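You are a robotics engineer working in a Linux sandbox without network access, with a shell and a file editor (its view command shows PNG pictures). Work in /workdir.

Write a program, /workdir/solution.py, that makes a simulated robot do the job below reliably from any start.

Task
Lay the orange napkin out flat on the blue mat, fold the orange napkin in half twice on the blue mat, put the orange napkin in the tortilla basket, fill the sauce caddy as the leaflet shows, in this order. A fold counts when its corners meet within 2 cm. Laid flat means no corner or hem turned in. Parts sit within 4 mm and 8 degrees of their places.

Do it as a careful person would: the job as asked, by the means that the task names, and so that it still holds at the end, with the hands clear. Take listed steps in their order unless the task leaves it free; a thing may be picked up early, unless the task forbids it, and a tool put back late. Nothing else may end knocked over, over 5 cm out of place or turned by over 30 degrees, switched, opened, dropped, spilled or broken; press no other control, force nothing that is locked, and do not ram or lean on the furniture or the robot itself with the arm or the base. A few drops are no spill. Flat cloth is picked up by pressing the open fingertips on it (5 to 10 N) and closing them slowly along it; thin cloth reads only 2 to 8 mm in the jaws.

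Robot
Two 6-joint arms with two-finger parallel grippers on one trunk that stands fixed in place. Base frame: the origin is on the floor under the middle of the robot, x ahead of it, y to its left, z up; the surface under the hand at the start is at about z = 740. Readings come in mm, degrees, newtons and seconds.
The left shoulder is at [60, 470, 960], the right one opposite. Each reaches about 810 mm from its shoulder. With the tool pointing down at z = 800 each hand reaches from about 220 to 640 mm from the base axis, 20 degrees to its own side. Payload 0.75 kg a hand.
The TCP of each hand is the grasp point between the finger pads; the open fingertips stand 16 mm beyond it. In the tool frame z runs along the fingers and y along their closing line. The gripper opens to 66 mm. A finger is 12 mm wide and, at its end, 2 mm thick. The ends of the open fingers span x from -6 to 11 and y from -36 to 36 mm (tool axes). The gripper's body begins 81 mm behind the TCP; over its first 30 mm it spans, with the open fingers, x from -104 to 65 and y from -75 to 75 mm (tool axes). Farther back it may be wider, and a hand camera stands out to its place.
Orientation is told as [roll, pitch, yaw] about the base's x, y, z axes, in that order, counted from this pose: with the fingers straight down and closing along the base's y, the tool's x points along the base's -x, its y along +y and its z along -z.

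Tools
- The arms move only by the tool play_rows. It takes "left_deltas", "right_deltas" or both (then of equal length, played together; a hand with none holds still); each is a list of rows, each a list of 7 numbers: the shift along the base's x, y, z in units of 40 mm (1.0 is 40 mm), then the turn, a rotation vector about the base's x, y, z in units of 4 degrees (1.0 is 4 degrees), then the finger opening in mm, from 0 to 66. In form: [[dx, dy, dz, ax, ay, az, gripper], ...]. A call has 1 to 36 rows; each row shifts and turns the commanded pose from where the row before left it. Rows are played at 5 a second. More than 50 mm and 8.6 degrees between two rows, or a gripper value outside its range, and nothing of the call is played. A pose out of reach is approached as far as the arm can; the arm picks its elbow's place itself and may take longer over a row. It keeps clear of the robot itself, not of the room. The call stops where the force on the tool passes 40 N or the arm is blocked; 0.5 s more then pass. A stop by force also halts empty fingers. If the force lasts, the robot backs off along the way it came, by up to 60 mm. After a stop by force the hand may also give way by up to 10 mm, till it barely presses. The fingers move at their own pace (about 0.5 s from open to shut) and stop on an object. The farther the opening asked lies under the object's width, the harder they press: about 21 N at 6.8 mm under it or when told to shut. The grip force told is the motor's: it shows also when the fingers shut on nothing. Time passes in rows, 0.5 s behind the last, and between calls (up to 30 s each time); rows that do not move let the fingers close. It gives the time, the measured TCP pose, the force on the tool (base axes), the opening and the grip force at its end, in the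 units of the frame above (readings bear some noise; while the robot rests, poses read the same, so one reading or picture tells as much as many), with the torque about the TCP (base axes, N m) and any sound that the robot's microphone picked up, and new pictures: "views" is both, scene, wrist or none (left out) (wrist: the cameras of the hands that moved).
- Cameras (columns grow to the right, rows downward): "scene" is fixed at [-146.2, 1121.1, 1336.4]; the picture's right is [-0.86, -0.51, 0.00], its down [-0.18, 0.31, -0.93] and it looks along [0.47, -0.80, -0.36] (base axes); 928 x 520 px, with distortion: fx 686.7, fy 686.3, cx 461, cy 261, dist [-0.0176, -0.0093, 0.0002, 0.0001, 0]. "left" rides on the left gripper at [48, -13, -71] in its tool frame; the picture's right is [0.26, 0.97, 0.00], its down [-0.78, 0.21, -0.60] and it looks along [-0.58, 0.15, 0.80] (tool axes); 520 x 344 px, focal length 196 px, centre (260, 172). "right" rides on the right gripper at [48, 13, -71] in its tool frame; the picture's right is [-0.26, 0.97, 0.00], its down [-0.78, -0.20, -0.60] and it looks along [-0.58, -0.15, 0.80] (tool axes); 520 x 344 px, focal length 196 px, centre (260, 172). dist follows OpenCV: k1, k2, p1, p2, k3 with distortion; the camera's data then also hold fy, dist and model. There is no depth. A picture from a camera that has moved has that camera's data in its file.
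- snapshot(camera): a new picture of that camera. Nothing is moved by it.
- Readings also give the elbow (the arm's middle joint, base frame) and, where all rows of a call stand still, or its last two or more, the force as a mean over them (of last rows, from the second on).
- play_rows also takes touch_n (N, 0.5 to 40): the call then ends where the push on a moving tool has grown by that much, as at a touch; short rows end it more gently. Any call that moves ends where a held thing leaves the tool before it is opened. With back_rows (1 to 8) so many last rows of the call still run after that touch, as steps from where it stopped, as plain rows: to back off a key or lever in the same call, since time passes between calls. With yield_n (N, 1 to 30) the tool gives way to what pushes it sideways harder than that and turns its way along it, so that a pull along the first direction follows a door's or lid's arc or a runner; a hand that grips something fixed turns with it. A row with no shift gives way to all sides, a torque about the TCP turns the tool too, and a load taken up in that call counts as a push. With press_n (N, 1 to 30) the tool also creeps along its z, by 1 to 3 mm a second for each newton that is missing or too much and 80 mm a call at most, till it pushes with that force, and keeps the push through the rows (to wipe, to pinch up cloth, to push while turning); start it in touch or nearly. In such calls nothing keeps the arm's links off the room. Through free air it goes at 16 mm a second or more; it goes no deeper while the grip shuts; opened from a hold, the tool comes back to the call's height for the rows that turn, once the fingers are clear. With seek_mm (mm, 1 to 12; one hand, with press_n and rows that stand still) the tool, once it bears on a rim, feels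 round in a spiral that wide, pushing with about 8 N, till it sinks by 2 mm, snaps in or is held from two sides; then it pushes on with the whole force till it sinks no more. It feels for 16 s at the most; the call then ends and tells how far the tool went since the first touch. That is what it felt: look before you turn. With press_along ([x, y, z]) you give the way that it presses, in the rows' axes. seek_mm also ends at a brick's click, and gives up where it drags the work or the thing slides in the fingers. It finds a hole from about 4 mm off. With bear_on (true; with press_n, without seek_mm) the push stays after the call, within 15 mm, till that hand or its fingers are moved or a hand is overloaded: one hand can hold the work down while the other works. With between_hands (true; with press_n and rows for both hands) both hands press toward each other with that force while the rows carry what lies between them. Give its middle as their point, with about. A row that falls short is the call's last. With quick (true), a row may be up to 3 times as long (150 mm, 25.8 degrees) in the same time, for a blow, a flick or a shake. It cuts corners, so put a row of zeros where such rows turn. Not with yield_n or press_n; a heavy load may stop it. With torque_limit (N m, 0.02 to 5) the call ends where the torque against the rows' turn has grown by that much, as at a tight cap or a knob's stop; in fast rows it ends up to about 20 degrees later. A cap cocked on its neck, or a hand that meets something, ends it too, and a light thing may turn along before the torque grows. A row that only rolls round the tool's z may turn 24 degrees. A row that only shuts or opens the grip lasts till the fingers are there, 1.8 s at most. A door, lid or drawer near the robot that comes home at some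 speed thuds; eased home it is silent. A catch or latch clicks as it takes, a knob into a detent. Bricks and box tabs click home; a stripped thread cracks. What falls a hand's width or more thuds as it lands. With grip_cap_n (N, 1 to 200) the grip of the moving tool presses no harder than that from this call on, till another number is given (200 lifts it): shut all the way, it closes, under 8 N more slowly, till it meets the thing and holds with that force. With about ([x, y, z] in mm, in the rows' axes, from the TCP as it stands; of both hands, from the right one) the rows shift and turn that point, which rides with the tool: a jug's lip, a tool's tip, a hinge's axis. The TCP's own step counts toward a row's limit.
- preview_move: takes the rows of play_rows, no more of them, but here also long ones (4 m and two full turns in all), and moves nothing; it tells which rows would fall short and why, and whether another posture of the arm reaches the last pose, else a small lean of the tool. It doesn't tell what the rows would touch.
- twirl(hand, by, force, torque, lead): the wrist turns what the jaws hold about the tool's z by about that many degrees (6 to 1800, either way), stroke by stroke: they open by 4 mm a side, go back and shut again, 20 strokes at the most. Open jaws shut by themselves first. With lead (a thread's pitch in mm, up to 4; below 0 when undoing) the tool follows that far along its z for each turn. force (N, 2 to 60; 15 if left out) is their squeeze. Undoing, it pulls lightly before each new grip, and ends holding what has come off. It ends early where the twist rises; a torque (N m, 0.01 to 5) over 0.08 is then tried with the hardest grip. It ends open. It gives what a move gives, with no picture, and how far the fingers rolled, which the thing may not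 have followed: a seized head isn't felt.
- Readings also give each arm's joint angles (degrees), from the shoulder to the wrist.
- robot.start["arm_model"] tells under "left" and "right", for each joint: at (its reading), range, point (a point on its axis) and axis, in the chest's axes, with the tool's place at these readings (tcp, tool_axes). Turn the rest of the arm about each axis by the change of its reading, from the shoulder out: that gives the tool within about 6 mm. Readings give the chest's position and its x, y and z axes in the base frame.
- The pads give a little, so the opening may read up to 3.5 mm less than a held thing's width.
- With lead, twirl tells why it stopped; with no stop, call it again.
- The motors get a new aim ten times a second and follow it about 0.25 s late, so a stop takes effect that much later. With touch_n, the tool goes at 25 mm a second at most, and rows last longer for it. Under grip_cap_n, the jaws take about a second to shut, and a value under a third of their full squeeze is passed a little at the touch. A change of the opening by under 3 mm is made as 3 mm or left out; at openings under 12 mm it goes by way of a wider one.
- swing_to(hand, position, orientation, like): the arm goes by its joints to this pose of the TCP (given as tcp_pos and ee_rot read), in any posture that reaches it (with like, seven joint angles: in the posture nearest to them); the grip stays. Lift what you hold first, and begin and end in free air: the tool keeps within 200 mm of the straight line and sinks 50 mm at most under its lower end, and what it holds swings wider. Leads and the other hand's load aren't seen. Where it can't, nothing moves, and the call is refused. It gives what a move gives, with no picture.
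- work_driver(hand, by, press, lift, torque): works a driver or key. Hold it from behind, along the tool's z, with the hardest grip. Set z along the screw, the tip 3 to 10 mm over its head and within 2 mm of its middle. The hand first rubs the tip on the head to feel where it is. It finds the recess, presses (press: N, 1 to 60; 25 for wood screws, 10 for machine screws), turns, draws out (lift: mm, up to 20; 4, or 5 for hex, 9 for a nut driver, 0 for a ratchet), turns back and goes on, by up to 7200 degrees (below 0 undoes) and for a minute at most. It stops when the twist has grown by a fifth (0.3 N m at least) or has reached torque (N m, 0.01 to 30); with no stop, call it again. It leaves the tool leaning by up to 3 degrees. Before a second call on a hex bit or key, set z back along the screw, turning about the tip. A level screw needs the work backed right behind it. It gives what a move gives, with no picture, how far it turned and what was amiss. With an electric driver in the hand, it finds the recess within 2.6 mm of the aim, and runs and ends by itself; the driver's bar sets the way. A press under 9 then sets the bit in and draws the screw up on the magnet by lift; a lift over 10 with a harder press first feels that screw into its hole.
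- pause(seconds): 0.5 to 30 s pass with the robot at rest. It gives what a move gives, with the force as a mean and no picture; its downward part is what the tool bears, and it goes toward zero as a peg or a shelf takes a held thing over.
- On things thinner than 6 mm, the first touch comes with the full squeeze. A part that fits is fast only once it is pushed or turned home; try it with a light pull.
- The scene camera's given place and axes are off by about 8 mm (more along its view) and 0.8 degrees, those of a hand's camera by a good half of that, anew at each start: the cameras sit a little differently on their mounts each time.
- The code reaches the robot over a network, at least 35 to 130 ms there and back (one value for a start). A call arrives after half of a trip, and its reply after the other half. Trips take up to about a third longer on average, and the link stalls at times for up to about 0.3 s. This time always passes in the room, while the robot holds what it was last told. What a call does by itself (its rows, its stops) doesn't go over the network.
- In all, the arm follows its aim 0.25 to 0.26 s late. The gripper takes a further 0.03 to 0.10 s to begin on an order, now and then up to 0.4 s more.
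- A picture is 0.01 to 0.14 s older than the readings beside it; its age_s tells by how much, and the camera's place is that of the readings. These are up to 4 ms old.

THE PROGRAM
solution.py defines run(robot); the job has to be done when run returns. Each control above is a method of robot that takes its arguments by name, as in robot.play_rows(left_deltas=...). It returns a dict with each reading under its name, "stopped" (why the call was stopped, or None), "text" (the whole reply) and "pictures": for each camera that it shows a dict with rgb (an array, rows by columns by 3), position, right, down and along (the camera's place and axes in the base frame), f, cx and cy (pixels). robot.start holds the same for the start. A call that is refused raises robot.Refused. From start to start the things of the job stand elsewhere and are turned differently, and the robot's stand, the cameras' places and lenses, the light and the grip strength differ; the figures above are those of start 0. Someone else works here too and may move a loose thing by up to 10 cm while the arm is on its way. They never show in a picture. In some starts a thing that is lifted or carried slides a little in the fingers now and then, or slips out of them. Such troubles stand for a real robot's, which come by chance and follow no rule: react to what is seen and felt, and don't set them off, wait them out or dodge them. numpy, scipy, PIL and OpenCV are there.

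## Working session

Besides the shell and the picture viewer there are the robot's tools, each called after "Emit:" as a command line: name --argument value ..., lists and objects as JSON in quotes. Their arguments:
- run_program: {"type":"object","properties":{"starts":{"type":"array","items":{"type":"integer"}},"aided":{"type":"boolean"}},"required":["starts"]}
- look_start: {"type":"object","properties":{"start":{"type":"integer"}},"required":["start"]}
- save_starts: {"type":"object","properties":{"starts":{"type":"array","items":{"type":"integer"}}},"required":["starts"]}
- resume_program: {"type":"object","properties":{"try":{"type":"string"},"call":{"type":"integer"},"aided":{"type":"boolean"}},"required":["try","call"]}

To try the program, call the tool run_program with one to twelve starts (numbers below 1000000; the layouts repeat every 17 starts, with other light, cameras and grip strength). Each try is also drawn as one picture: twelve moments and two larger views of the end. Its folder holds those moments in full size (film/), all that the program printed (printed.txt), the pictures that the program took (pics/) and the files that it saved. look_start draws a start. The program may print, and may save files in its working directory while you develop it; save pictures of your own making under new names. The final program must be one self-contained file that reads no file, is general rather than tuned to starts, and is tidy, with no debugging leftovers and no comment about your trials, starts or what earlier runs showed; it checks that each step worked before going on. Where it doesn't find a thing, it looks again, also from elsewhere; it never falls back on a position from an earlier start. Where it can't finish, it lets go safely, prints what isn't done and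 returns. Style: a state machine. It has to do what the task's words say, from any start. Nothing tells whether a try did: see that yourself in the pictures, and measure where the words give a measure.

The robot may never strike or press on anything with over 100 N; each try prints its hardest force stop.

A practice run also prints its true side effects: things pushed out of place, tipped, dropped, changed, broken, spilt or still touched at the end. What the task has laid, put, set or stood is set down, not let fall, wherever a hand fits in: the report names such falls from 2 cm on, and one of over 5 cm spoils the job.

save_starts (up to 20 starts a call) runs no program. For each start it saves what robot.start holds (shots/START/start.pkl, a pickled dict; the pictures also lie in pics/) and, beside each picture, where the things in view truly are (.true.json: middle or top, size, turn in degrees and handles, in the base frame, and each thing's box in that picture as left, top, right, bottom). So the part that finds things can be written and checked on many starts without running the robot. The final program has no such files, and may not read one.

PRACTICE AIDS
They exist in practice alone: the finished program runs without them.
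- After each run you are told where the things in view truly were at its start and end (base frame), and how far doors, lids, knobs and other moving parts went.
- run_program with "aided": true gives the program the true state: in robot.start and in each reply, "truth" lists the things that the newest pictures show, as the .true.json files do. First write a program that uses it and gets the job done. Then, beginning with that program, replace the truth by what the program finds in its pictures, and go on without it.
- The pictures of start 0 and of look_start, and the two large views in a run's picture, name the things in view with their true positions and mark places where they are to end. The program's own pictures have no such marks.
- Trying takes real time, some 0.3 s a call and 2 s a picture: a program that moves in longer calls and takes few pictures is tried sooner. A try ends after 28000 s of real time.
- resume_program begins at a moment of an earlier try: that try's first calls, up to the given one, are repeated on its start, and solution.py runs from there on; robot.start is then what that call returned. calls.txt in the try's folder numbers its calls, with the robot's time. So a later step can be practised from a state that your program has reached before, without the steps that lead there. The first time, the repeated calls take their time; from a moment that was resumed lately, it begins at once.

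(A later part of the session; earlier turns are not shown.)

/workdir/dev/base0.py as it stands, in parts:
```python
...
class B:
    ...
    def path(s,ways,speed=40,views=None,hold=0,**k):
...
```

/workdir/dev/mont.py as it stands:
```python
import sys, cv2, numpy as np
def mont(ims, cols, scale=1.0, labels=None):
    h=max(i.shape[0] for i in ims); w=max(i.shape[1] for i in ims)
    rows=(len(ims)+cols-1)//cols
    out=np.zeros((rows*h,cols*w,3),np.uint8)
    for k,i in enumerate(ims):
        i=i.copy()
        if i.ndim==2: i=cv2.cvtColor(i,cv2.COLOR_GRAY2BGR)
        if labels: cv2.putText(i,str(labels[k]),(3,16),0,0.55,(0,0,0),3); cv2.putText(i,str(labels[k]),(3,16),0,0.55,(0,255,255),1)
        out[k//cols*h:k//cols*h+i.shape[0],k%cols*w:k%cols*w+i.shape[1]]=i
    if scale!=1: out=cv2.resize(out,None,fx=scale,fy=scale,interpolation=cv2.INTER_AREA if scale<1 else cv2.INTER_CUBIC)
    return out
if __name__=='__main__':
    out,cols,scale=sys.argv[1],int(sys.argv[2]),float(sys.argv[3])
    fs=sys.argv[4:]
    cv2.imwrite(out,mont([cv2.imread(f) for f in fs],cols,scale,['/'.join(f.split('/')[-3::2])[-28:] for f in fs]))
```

View /workdir/tmp/a.png

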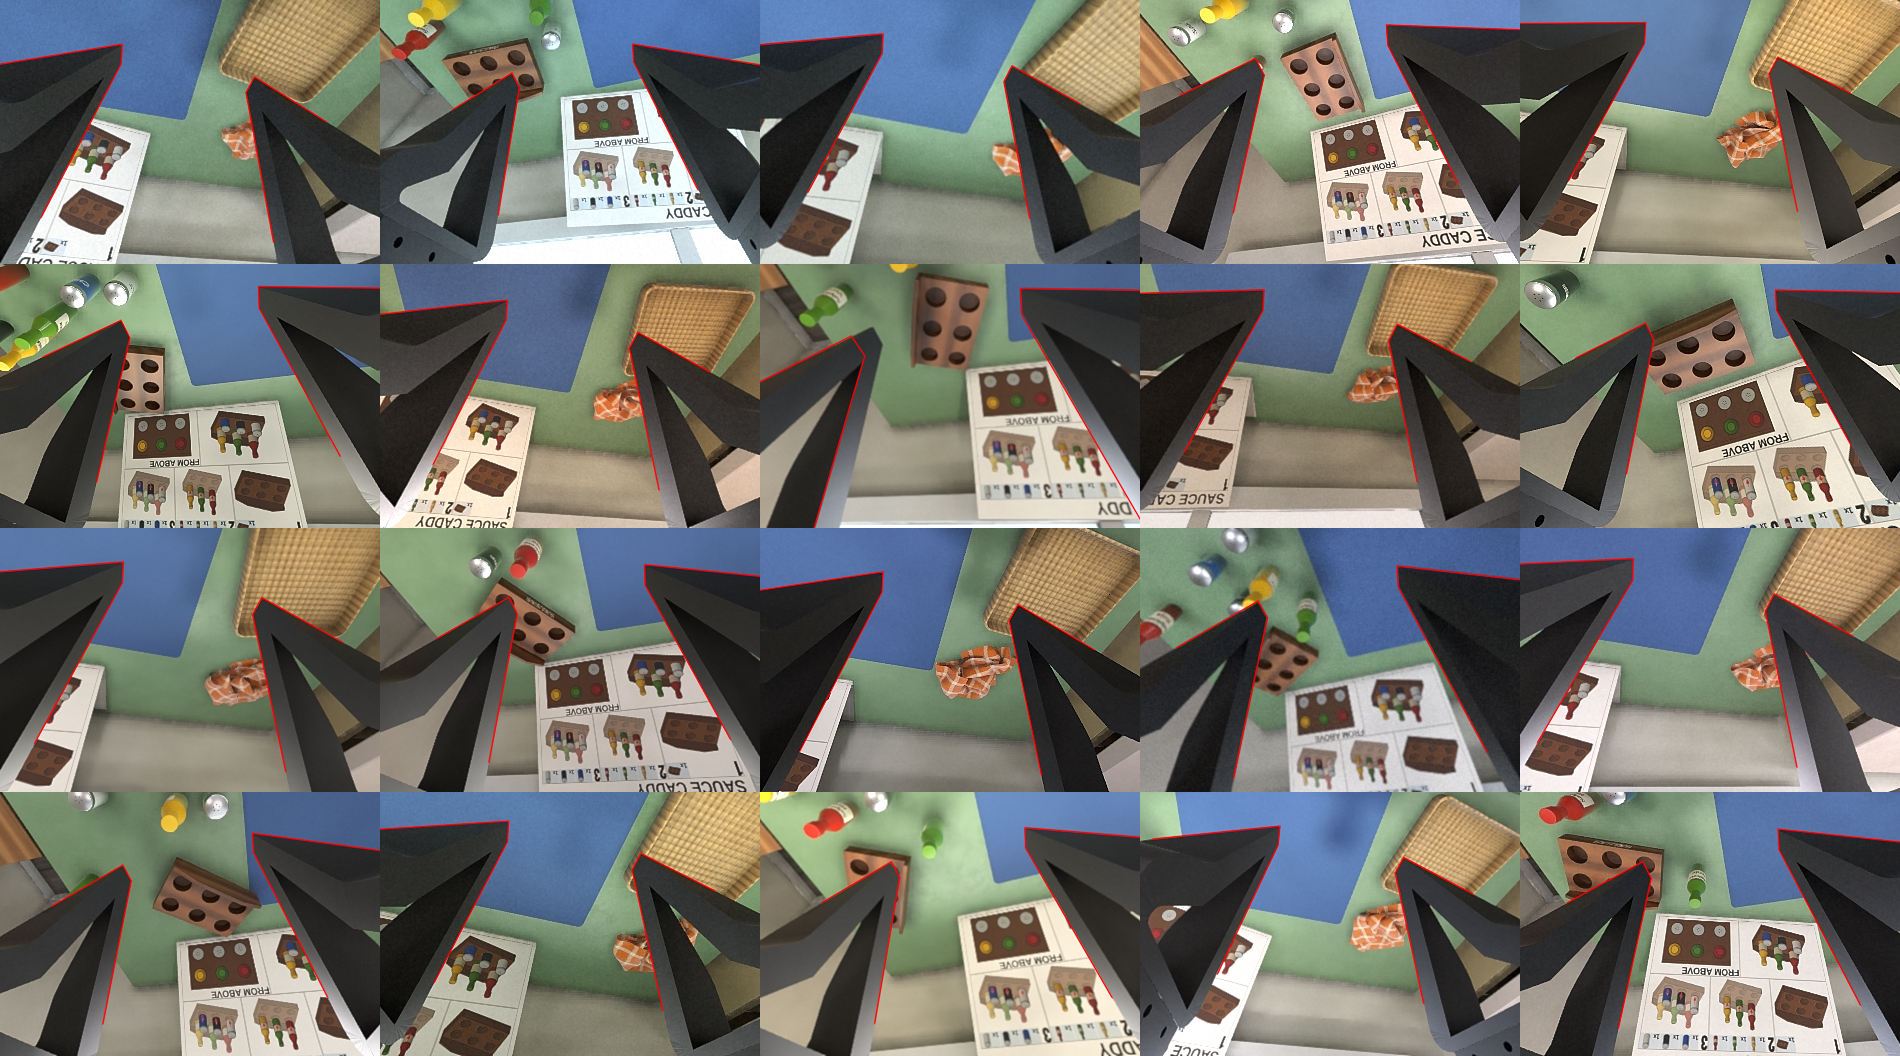

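```bash
mkdir -p /workdir/src; cd /workdir; cat > src/a_core.py <<'E'
"""Spread and fold the napkin, lay it in the basket, then fill the sauce caddy.

Lengths are in mm and angles in degrees. All poses are true poses in the base
frame: each arm first calibrates itself on the mat and on its own fingers.
"""
import itertools

import cv2
import numpy as np
from scipy.ndimage import map_coordinates
from scipy.optimize import least_squares

HANDS = ("left", "right")
UP = np.array([0.0, 0.0, 1.0])
TABLE_Z = 740.0
MAT_Z = 742.0
MAT_HALF = np.array([190.0, 200.0])
OPEN = 66.0
TIP = np.array([3.5, 0.0, 16.0])    # middle between the fingertips, tool frame
WRIST_REACH = 592.0                 # from the shoulder to the wrist, with a margin
HAND_LENGTH = 200.0                 # from the wrist to the TCP

# Outline of the two open fingers in the left camera's view (tool frame):
# inner edge, tip, outer edge. The right camera sees its mirror image.
FINGERS = np.array([
    [[-14.6, -35.3, -46.7], [-1.4, -32.9, 16.1], [9.0, -32.9, 16.1], [21.2, -50.8, -36.7]],
    [[-14.8, 33.1, -46.7], [-1.4, 32.9, 16.0], [8.8, 32.9, 16.1], [18.0, 43.6, -22.0]]])


class Trouble(Exception):
    """The job cannot go on."""


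# ---------------------------------------------------------------- geometry

def unit(v):
    return np.asarray(v, float) / (np.linalg.norm(v) + 1e-9)


def norm(v):
    return np.linalg.norm(v, axis=-1)


def wrap(angle, period=360.0):
    return (angle + period / 2) % period - period / 2


def bearing(v):
    return np.degrees(np.arctan2(v[1], v[0]))


def along(angle):
    return np.array([np.cos(np.radians(angle)), np.sin(np.radians(angle))])


def across(v):
    """The plane vector turned by a quarter turn to the left."""
    return np.array([-v[1], v[0]])


def at(xy, z):
    return np.array([xy[0], xy[1], z], float)


def turn(rotvec):
    return cv2.Rodrigues(np.radians(np.asarray(rotvec, float)))[0]


def turn_of(matrix):
    return np.degrees(cv2.Rodrigues(np.asarray(matrix, float))[0].ravel())


def turn2(angle):
    return turn([0, 0, angle])[:2, :2]


def tool(heading, tilt=0.0, roll=0.0):
    """Tool axes: the camera looks towards `heading`, the fingers lean that way by `tilt`."""
    return turn([0, 0, heading]) @ turn([0, -tilt, 0]) @ turn([roll, 0, 0]) @ np.diag([-1.0, 1, -1])


def sample(image, pixels):
    return map_coordinates(image, [pixels[..., 1], pixels[..., 0]], order=1, mode="nearest")


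class View:
    """A picture with the pose of its camera."""

    def __init__(self, picture, axes, position):
        self.rgb, self.axes, self.position = picture["rgb"], axes, position
        self.focal = picture["f"]
        self.centre = np.array([picture["cx"], picture["cy"]]) - 0.5

    def project(self, points):
        local = (np.asarray(points) - self.position) @ self.axes
        return local[..., :2] / np.maximum(local[..., 2:], 1.0) * self.focal + self.centre

    def rays(self, pixels):
        flat = (np.asarray(pixels, float) - self.centre) / self.focal
        return np.concatenate([flat, np.ones(flat.shape[:-1] + (1,))], -1) @ self.axes.T

    def on_plane(self, pixels, z):
        rays = self.rays(pixels)
        depth = (z - self.position[2]) / np.minimum(rays[..., 2:], -0.02)
        return self.position[:2] + depth * rays[..., :2]

    def shows(self, pixels, margin=0):
        size = np.array(self.rgb.shape[1::-1])
        return np.all((pixels >= margin) & (pixels <= size - 1 - margin), axis=-1)


# ---------------------------------------------------------------- one arm

class Arm:
    """Kinematics of one arm, and the errors that lie between its readings and the truth."""

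    JOINTS = [0, 1, 3, 4, 5, 6]
    # Spread of: six joint offsets, base shift, camera turn and camera shift on the hand.
    SPREAD = np.array([1.3, 0.6, 0.6, 3, 2, 3] + [5.0] * 3 + [0.45] * 3 + [4.5] * 3)

    def __init__(self, side, start):
        model = start["arm_model"][side]
        chest = np.array(start["chest position"])
        self.side = side
        self.sign = 1 if side == "left" else -1
        self.zero = np.array(model["at"])[self.JOINTS]
        self.limits = np.array(model["range"])[self.JOINTS]
        self.joint_axes = [unit(a) for a in np.array(model["axis"])[self.JOINTS]]
        self.joint_points = np.array(model["point"])[self.JOINTS] + chest
        self.shoulder = self.joint_points[1]
        u, _, v = np.linalg.svd(np.array(model["tool_axes"]).T)
        self.zero_pose = u @ v, np.array(model["tcp"]) + chest
        self.errors = np.zeros(15)
        self.grip = OPEN
        self.note(start)

    def note(self, reply):
        roll, pitch, yaw = reply[self.side + "_ee_rot"]
        self.read_axes = tool(yaw, -pitch, roll)
        self.read_tcp = np.array(reply[self.side + "_tcp_pos"])
        self.joints = np.array(reply[self.side + "_joint angles"])[self.JOINTS]
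        self.width = reply[self.side + "_gripper_width"]
        self.force = np.array(reply[self.side + "_force"])

    def forward(self, joints):
        """Tool axes, TCP and Jacobian."""
        rot, shift, axes, points = np.eye(3), np.zeros(3), [], []
        for axis, point, angle in zip(self.joint_axes, self.joint_points, joints - self.zero):
            axes.append(rot @ axis)
            points.append(rot @ point + shift)
            step = turn(axes[-1] * angle)
            rot, shift = step @ rot, step @ (shift - points[-1]) + points[-1]
        tcp = rot @ self.zero_pose[1] + shift
        jacobian = np.vstack([np.transpose(axes), np.radians(np.cross(axes, tcp - points).T)])
        return rot @ self.zero_pose[0], tcp, jacobian

    def solve(self, axes, tcp, joints):
        """Joint angles for a pose, going on from the given ones."""
        for _ in range(25):
            now_axes, now_tcp, jacobian = self.forward(joints)
            miss = np.r_[turn_of(axes @ now_axes.T), tcp - now_tcp]
            if norm(miss) < 0.05:
                break
            step = np.linalg.solve(jacobian.T @ jacobian + 0.003 * np.eye(6), jacobian.T @ miss)
            joints = joints + step * min(1.0, 20 / np.abs(step).max())
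        return joints

    def correction(self, joints, errors):
        """The rigid motion that takes the hand as it is read to the hand as it is."""
        read_axes, read_tcp, _ = self.forward(joints)
        axes, tcp, _ = self.forward(joints + errors[:6])
        rot = axes @ read_axes.T
        return rot, tcp + errors[6:9] - rot @ read_tcp

    def pose(self):
        """True tool axes and the true place of the fingertips."""
        rot, shift = self.correction(self.joints, self.errors)
        axes = rot @ self.read_axes
        return axes, rot @ self.read_tcp + shift + axes @ TIP

    def reading_for(self, axes, tip, joints):
        """The axes, TCP and joint angles that are read when the fingertips truly stand so."""
        offsets = self.errors[:6]
        joints = self.solve(axes, tip - axes @ TIP - self.errors[6:9], joints + offsets) - offsets
        return self.forward(joints)[:2] + (joints,)

    def stretch(self, axes, tip):
        """Distance from the shoulder to the wrist in that pose."""
        return norm(tip - axes @ TIP - HAND_LENGTH * axes[:, 2] - self.shoulder)

    def outward(self, point):
        return bearing(np.asarray(point)[:2] - self.shoulder[:2])

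    def reaching(self, tip, heading=None, tilt=0.0):
        """Tool axes with that heading and the least lean from `tilt` that reaches the point."""
        heading = self.outward(tip) if heading is None else heading
        way = 1 if abs(wrap(heading - self.outward(tip))) <= 90 else -1
        for lean in tilt + way * np.arange(0, 75, 1.5):
            if self.stretch(tool(heading, lean), tip) <= WRIST_REACH:
                return tool(heading, lean)
        return None

    def raw(self, picture):
        """A picture of this hand's camera together with the arm's readings."""
        return dict(picture, joints=self.joints, tool=self.read_axes, tcp=self.read_tcp)

    def mounted(self, raw, errors):
        """The view in the tool frame."""
        axes = raw["tool"].T @ np.column_stack([raw["right"], raw["down"], raw["along"]])
        position = raw["tool"].T @ (raw["position"] - raw["tcp"])
        return View(raw, turn(errors[9:12]) @ axes, position + errors[12:15])

    def view(self, raw, errors=None):
        """The view in the base frame."""
        errors = self.errors if errors is None else errors
        local = self.mounted(raw, errors)
        rot, shift = self.correction(raw["joints"], errors)
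        position = rot @ (raw["tcp"] + raw["tool"] @ local.position) + shift
        return View(raw, rot @ raw["tool"] @ local.axes, position)

    def fingers(self, opening=OPEN):
        inward = np.array([[[0, 1, 0]], [[0, -1, 0]]]) * (OPEN - opening) / 2
        return (FINGERS + inward) * [1, self.sign, 1]
E
cat > src/b_calib.py <<'E'


# ---------------------------------------------------------------- calibration

def smooth(rgb, sigma=0.8):
    return cv2.GaussianBlur(rgb.astype(np.float32), (0, 0), sigma)


def is_mat(image):
    red, green, blue = np.moveaxis(image, -1, 0)
    return (blue - green > 0.13 * blue) & (blue - red > 0.3 * blue) & (blue > 35)


def is_table(image):
    red, green, blue = np.moveaxis(image, -1, 0)
    return (green > 1.05 * red) & (green > 1.04 * blue) & (green > 40)


def mat_border(rgb):
    """Sub-pixel points on the border between the mat and the table."""
    image = smooth(rgb)
    mat, table = is_mat(image), is_table(image)
    tint = image[..., 2] - image[..., 1]
    outlines = cv2.findContours(mat.astype(np.uint8), cv2.RETR_EXTERNAL, cv2.CHAIN_APPROX_NONE)[0]
    outlines = [c[::3, 0] for c in outlines if cv2.contourArea(c) > 1200]
    if not outlines:
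        return np.zeros((0, 2))
    points = np.vstack(outlines)
    slope_y, slope_x = np.gradient(cv2.GaussianBlur(tint, (0, 0), 1.5))
    outward = -np.stack([slope_x, slope_y], -1)[points[:, 1], points[:, 0]]
    outward /= norm(outward)[:, None] + 1e-9
    steps = np.linspace(-5, 5, 21)
    lines = points[:, None] + steps[:, None] * outward[:, None]
    good = np.all((lines > 1) & (lines < np.array(rgb.shape[1::-1]) - 2), axis=(1, 2))
    good &= (sample(mat * 1.0, lines[:, 0]) > 0.9) & (sample(table * 1.0, lines[:, -1]) > 0.9)
    profile = sample(tint, lines[good])
    inner, outer = profile[:, :3].mean(1, keepdims=True), profile[:, -3:].mean(1, keepdims=True)
    offset = np.trapezoid((profile - outer) / (inner - outer), steps, axis=1) - 5
    return points[good] + offset[:, None] * outward[good]


def mat_distance(points, mat):
    """Signed distance from the mat's border; `mat` is x, y and turn."""
    beyond = np.abs((points - mat[:2]) @ turn2(mat[2])) - (MAT_HALF - 10)
    return norm(np.maximum(beyond, 0)) + np.minimum(beyond.max(-1), 0) - 10


def finger_probes(corners):
    """Points on the outline's edges (pixels), their outward normals and their edges' numbers."""
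    shares = [np.linspace(0.1, 0.95, 14), np.linspace(0.3, 0.7, 4), np.linspace(0.05, 0.9, 14)]
    points, normals, edges = [], [], []
    for finger, edge in itertools.product(range(2), range(3)):
        a, b = corners[finger, edge:edge + 2]
        normal = unit(across(b - a))
        normal *= np.sign(normal @ (a - corners[finger].mean(0)))
        points.append(a + shares[edge][:, None] * (b - a))
        normals += [normal] * len(shares[edge])
        edges += [(finger, edge)] * len(shares[edge])
    return np.vstack(points), np.array(normals), np.array(edges)


def finger_misses(arm, raw, errors, found):
    points, edges = found
    corners = arm.mounted(raw, errors).project(arm.fingers())
    a, b = corners[edges[:, 0], edges[:, 1]], corners[edges[:, 0], edges[:, 1] + 1]
    return ((points - a) * across((b - a).T).T).sum(1) / norm(b - a)


def find_fingers(arm, raws):
    """Fit the camera's seat on the hand to the open fingers; gives the outline points used."""
    # The fingers are what stays dark in every picture.
    grey = smooth(np.mean([raw["rgb"].mean(2) for raw in raws], 0), 0.7)
    colour = smooth(np.mean([np.ptp(smooth(raw["rgb"]), axis=2) for raw in raws], 0), 0.7)
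    image = grey + 2 * colour
    seat = arm.mounted(raws[0], arm.errors)
    probes, normals, _ = finger_probes(seat.project(arm.fingers()))
    fingers = arm.fingers()
    shares = np.linspace(0.1, 0.9, 6)[:, None, None, None]
    solid = (fingers[:, :3] + shares * np.diff(fingers, axis=1)).reshape(-1, 3)
    sides = np.tile(normals[[0, 14, 18, 32, 46, 50]], (len(shares), 1))
    grid = np.array(list(itertools.product(np.arange(-16, 16.1, 1.6), repeat=3)))
    pixels = seat.project(solid - grid[:, None])
    outer, inner = sample(image, pixels + 4 * sides), sample(image, pixels - 3 * sides)
    arm.errors[12:15] = grid[np.clip((outer - inner) / (outer + inner), -0.1, 0.3).sum(1).argmax()]
    for reach in (7, 4, 3):
        probes, normals, edges = finger_probes(arm.mounted(raws[0], arm.errors).project(fingers))
        steps = np.arange(-reach, reach + 0.1, 0.25)
        profile = sample(grey if reach == 3 else image,
                         probes[:, None] + steps[:, None] * normals[:, None])
        rise = profile[:, 8:] - profile[:, :-8]
        weight = np.maximum(rise - 0.6 * rise.max(1, keepdims=True), 0) + 1e-9
        offset = (weight * steps[4:-4]).sum(1) / weight.sum(1)
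        clear = rise.max(1) > 8
        found = (probes + offset[:, None] * normals)[clear], edges[clear]

        def misses(seat_errors):
            errors = np.r_[np.zeros(9), seat_errors]
            return np.r_[finger_misses(arm, raws[0], errors, found) / 0.7,
                         seat_errors / Arm.SPREAD[9:]]

        arm.errors[9:] = least_squares(misses, arm.errors[9:], loss="soft_l1").x
    return found


def calibrate(arms, raws):
    """Fit both arms' errors and the mat's place; gives the mat and the typical miss in pixels."""
    outlines = {side: find_fingers(arms[side], raws[side]) for side in HANDS}
    borders = {side: [mat_border(raw["rgb"]) for raw in raws[side]] for side in HANDS}
    seen = [arms[side].view(raw).on_plane(border, MAT_Z)
            for side in HANDS for raw, border in zip(raws[side], borders[side])]
    seen = np.vstack(seen)
    seen = seen[norm(seen - np.median(seen, 0)) < 450] if len(seen) else seen
    if len(seen) < 200:
        return None, np.inf
    mat = np.r_[np.percentile(seen, [4, 96], axis=0).mean(0), 0.0]

    def border_misses(side, errors, mat):
        parts = []
        for raw, border in zip(raws[side], borders[side]):
            view = arms[side].view(raw, errors)
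            spots = [view.on_plane(border + step, MAT_Z) for step in ([0, 0], [1, 0], [0, 1])]
            here, right, below = (mat_distance(spot, mat) for spot in spots)
            parts.append(here / np.maximum(np.hypot(right - here, below - here), 0.3))
        return np.concatenate(parts)

    def arm_misses(side, values):
        errors = values[:15]
        return np.r_[border_misses(side, errors, values[15:]),
                     finger_misses(arms[side], raws[side][0], errors, outlines[side]) * 2]

    # Gauss-Newton steps under a robust weight that narrows.
    values = np.r_[arms["left"].errors, arms["right"].errors, mat]
    prior = 0.5 / np.r_[Arm.SPREAD, Arm.SPREAD, np.inf, np.inf, 3.0]
    for width in (20, 12, 6, 3, 1.5, 0.8, 0.5, 0.5):
        normal, gradient = np.diag(prior ** 2), prior ** 2 * values
        for number, side in enumerate(HANDS):
            own = np.r_[15 * number:15 * number + 15, 30:33]
            misses = arm_misses(side, values[own])
            jacobian = np.column_stack([(arm_misses(side, values[own] + step) - misses) / 0.01
                                        for step in 0.01 * np.eye(18)])
            weight = 1 / (1 + (misses / width) ** 2)
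            normal[np.ix_(own, own)] += jacobian.T @ (weight[:, None] * jacobian)
            gradient[own] += jacobian.T @ (weight * misses)
        values = values - np.linalg.solve(normal, gradient)
    arms["left"].errors, arms["right"].errors, mat = values[:15], values[15:30], values[30:]
    return mat, max(np.median(np.abs(border_misses(s, arms[s].errors, mat))) for s in HANDS)
E
cat > dev/lib.py <<'E'
import glob, pickle, json, sys, os
def load(pat='/workdir/src/[a-y]_*.py'):
    g={}
    for f in sorted(glob.glob(pat)): exec(compile(open(f).read(),f,'exec'),g)
    return g
globals().update({k:v for k,v in load().items() if not k.startswith('__')})
sys.path.insert(0,'/workdir/dev')
from mont import mont
np.set_printoptions(precision=1,suppress=True,linewidth=200)
def start_of(s): return pickle.load(open(f'/workdir/shots/{s}/start.pkl','rb'))
def truth(s):
    T={}
    for c in ['scene','left','right']:
        for t in json.load(open(f'/workdir/shots/{s%17}/pics/000_{c}.true.json'))['things']:
            T[t['name']+('T' if 'top' in t else '')]=t
    return T
E
cat > dev/t_cal.py <<'E'
from lib import *
import time
for s in (1,7,9,13):
    st=start_of(s); log=pickle.load(open(f'/workdir/runs/003_start{s}/log.pkl','rb'))
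    arms={h:Arm(h,st) for h in HANDS}; raws={h:[] for h in HANDS}
    for r in [st]+[l[2] for l in log]:
        for h in HANDS:
            arms[h].note(r)
            if h in r.get('pictures',{}): raws[h].append(arms[h].raw(r['pictures'][h]))
    print(np.std([arms['left'].mounted(r,np.zeros(15)).position for r in raws['left']],0), np.std([arms['left'].forward(r['joints'])[1]-r['tcp'] for r in raws['left']],0))
    t=time.time(); mat,e=calibrate(arms,raws); print(s,mat,truth(s)['blue matT']['top'],'miss %.2f'%e,'%.1fs'%(time.time()-t))
    for h in HANDS:
        a=arms[h]; er=a.errors.copy(); f=find_fingers(a,raws[h]); print('  ',er,'fingers alone',a.errors[9:],'%.2f %.2f'%(np.median(abs(finger_misses(a,raws[h][0],a.errors,f))),np.median(abs(finger_misses(a,raws[h][0],er,f)))))
E
cd dev; python3 t_cal.py
```

```text
[0.4 0.1 0.1] [0.2 0.3 0.3]
1 [438.7 -26.7  -0.5] [435.0, -25.0, 742.0] miss 0.16 1.6s
   [ 1.   0.1 -0.6 -1.9 -1.7  1.6 -1.8  0.9 -2.2 -0.  -0.1 -0.3  0.9  1.9 -4.4] fingers alone [-0.1  0.1 -0.   0.2  2.8 -2.9] 0.07 0.15
   [-0.9  0.4 -0.2  1.3  0.5  4.1  2.5 -0.2  2.8  0.1 -0.4 -0.  -4.2  3.4 -3.8] fingers alone [-0.9 -2.8  0.9 -0.3  2.7 -1.6] 0.28 1.12
[0.3 0.3 0.2] [0.2 0.2 0.2]
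7 [480.2 -73.8  -0.2] [485.0, -75.0, 742.0] miss 0.17 1.5s
   [ 1.3  0.2 -0.  -4.2  0.5  3.3 -1.7 -2.4  2.  -0.1  0.5 -0.1 -2.8  3.7  3.8] fingers alone [-0.   0.3 -2.   0.4 -2.6 -6.9] 0.25 0.10
   [-0.3  0.2 -0.2  0.2  3.1 -2.3  2.4  3.1  0.7 -0.2  0.1  0.1  2.8  0.9 -0.4] fingers alone [-0.5  0.6 -0.2  2.5  0.2 -1. ] 0.08 0.17
[0.4 0.2 0.2] [0.2 0.2 0.2]
9 [430.5 -25.8  -0.1] [435.0, -25.0, 742.0] miss 0.21 1.5s
   [-0.9  0.   0.   3.5  0.8 -0.3 -0.9  3.2  4.3  0.3 -0.4 -0.1  1.4 -5.2 -5.3] fingers alone [ 0.8 -0.   1.4 -0.3 -0.4  0.1] 0.15 0.17
   [-1.5 -0.1  0.8  4.1  0.6 -6.3  1.5 -2.8  5.4  0.6  0.3  0.1 -0.5  0.6  2.8] fingers alone [ 0.3  0.5 -0.1 -0.5  0.2  2.4] 0.07 0.16
[0.4 0.2 0.2] [0.3 0.3 0.3]
13 [436.2 -23.7   0.6] [435.0, -25.0, 742.0] miss 0.47 1.6s
   [-1.6  0.5 -0.6  4.   2.1  3.7  1.8  2.3  5.1  0.7 -0.4  0.1  4.7 -2.4 -9.1] fingers alone [ 0.6  0.4  1.5  1.9  1.7 -2.4] 0.19 0.38
   [ 0.4  1.5 -0.8  0.6 -1.5 -1.4 -1.4 -2.   8.8  0.9  0.   0.7 -5.9 -0.4  6.4] fingers alone [-0.6 -4.7  0.8  0.  -2.4  9.9] 0.46 0.38
```

```bash
cd /workdir/dev; cat > t2.py <<'E'
from lib import *
s=13
log=pickle.load(open(f'/workdir/runs/003_start{s}/log.pkl','rb'))
ims=[]
for r in [start_of(s)]+[l[2] for l in log][:16]:
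    if 'right' in r.get('pictures',{}):
        rgb=r['pictures']['right']['rgb']; i=np.ascontiguousarray(rgb[...,::-1])
        for p in mat_border(rgb): cv2.circle(i,(int(p[0]),int(p[1])),1,(0,0,255),-1)
        ims.append(i)
cv2.imwrite('/workdir/tmp/a.png',mont(ims,3,.9))
E
python3 t2.py
```

```text
(no output)
```

View /workdir/tmp/a.png

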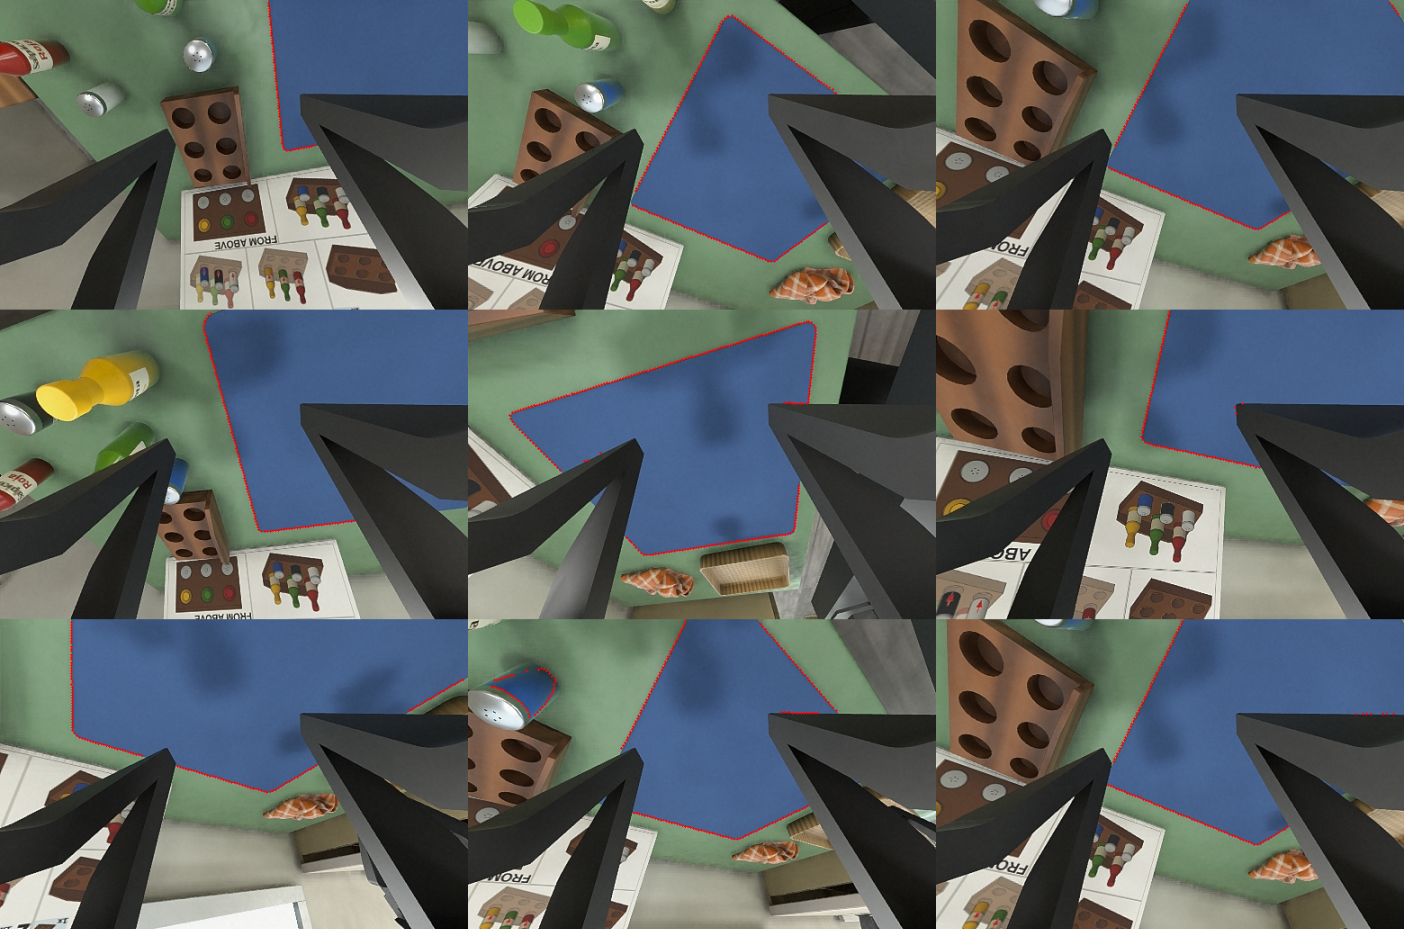

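```bash
cd /workdir/dev; cat > t2.py <<'E'
from lib import *
import cal0
ims=[]
for s in (13,1):
    st=start_of(s); log=pickle.load(open(f'/workdir/runs/003_start{s}/log.pkl','rb'))
    arms={h:Arm(h,st) for h in HANDS}; raws={h:[] for h in HANDS}
    for r in [st]+[l[2] for l in log]:
        for h in HANDS:
            arms[h].note(r)
            if h in r.get('pictures',{}): raws[h].append(arms[h].raw(r['pictures'][h]))
    for h in HANDS:
        a=arms[h]; f=find_fingers(a,raws[h]); print(a.errors[9:],np.median(abs(finger_misses(a,raws[h][0],a.errors,f))))
        i=np.mean([r['rgb'][...,::-1] for r in raws[h]],0).astype(np.uint8).copy()
        for q in a.mounted(raws[h][0],a.errors).project(a.fingers()): cv2.polylines(i,[(q*16).astype(np.int32)],False,(0,0,255),1,cv2.LINE_AA,4)
        for p in f[0]: cv2.circle(i,(int(p[0]+.5),int(p[1]+.5)),1,(0,255,255),-1)
        ims.append(i); a.errors[:]=0
    mat,e=calibrate(arms,raws)
    for h in HANDS:
        for r in raws[h]:
            v=arms[h].view(r); d=mat_distance(v.on_plane(mat_border(r['rgb']),MAT_Z),mat)
            print(s,h,r['age_s'],r['joints'],'%.2f'%np.median(abs(d)))
cv2.imwrite('/workdir/tmp/a.png',mont(ims,2,1.3))
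E
python3 t2.py
```

```text
[ 0.8  0.3  0.3  3.9 -1.9 -9.1] 0.10700944134778062
[ 0.5  0.   0.5 -5.8 -1.1  6.2] 0.07535525703365112
13 left 0.106 [53.3 23.9 64.9  0.1 92.7 53.1] 0.50
13 left 0.11 [49.3 21.6 82.5  1.7 86.8  4.3] 0.64
13 left 0.091 [40.8 27.4 75.2  0.1 77.2 -4.1] 3.06
13 left 0.106 [ 53.2  15.7 101.1  -1.3  64.2  53.1] 0.74
13 left 0.088 [ 44.9  23.6  87.5   1.7  70.9 -45.8] 0.59
13 left 0.113 [34.6 38.5 68.1 -1.6 64.9  5.1] 0.86
13 left 0.095 [49.6 27.  85.7  0.6 47.2 -0.4] 0.16
13 left 0.099 [ 53.7  17.  116.4  -1.4  36.5   4.6] 0.16
13 left 0.114 [41.  28.8 74.6  0.2 77.1 -4. ] 1.61
13 left 0.105 [ 53.2  28.   54.9   7.3 110.8  35. ] 1.93
13 right 0.098 [26.1 13.2 88.1  0.  80.  25.9] 0.42
13 right 0.102 [43.6 12.6 94.7  0.4 82.1 -0.9] 1.20
13 right 0.117 [35.6 21.2 87.  -0.3 72.9 -9.7] 2.73
13 right 0.098 [ 47.3   8.  111.9  -1.1  61.1  47.5] 0.76
13 right 0.114 [ 38.9  16.5  99.1   1.7  66.  -51.9] 0.45
13 right 0.105 [28.8 32.3 78.9 -0.9 60.1 -0.9] 0.59
13 right 0.12 [44.3 19.3 98.1  3.5 43.  -7.4] 0.34
13 right 0.091 [ 47.    2.6 122.6   0.8  44.   -3.6] 1.21
13 right 0.106 [35.4 21.5 86.7  0.1 72.6 -9.8] 2.17
13 right 0.098 [ 48.6  17.4  71.3   6.  105.8  29. ] 0.64
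[-0.1  0.1 -0.   0.2  2.8 -2.9] 0.05959885894130536
[-0.5 -0.7 -0.2 -4.   2.5 -3.2] 0.09038541616843757
1 left 0.019 [54.7 30.4 65.6  0.1 85.2 54.4] 0.16
1 left 0.02 [49.3 21.5 82.4  2.  86.6  4.2] 0.19
1 left 0.036 [40.7 27.1 75.9  0.1 76.8 -4.1] 0.25
1 left 0.021 [ 53.3  16.  100.3  -1.1  64.7  53. ] 0.23
1 left 0.021 [ 44.7  23.8  87.6   1.8  70.4 -45.7] 0.49
1 left 0.018 [34.8 38.4 68.2 -2.  64.6  5.3] 0.48
1 left 0.045 [49.8 27.6 84.9  0.7 47.7 -0.2] 0.43
1 left 0.025 [ 53.6  16.9 116.5  -1.3  36.3   4.5] 0.25
1 left 0.043 [41.1 28.7 74.7  0.3 77.  -4.2] 0.37
1 left 0.047 [ 53.3  27.9  55.3   7.4 110.5  34.9] 0.31
1 right 0.022 [38.7 -0.2 88.   0.  93.4 38.6] 0.16
1 right 0.023 [43.4 12.2 95.2  0.7 82.5 -1. ] 0.27
1 right 0.038 [35.2 21.7 86.2 -0.3 73.8 -9.9] 0.44
1 right 0.024 [ 47.5   7.9 111.6  -1.6  61.   48.3] 0.18
1 right 0.024 [ 38.8  16.8  99.    1.7  66.  -52. ] 0.14
1 right 0.021 [29.2 31.9 79.1 -1.3 60.1 -0.7] 0.28
1 right 0.047 [44.5 20.5 97.5  3.1 42.4 -7. ] 0.24
1 right 0.028 [ 47.1   2.2 122.7   0.6  44.7  -3.4] 0.19
1 right 0.045 [35.4 21.8 86.3  0.1 72.9 -9.6] 0.21
1 right 0.05 [ 48.   17.   71.6   5.9 105.7  28.8] 0.29
```

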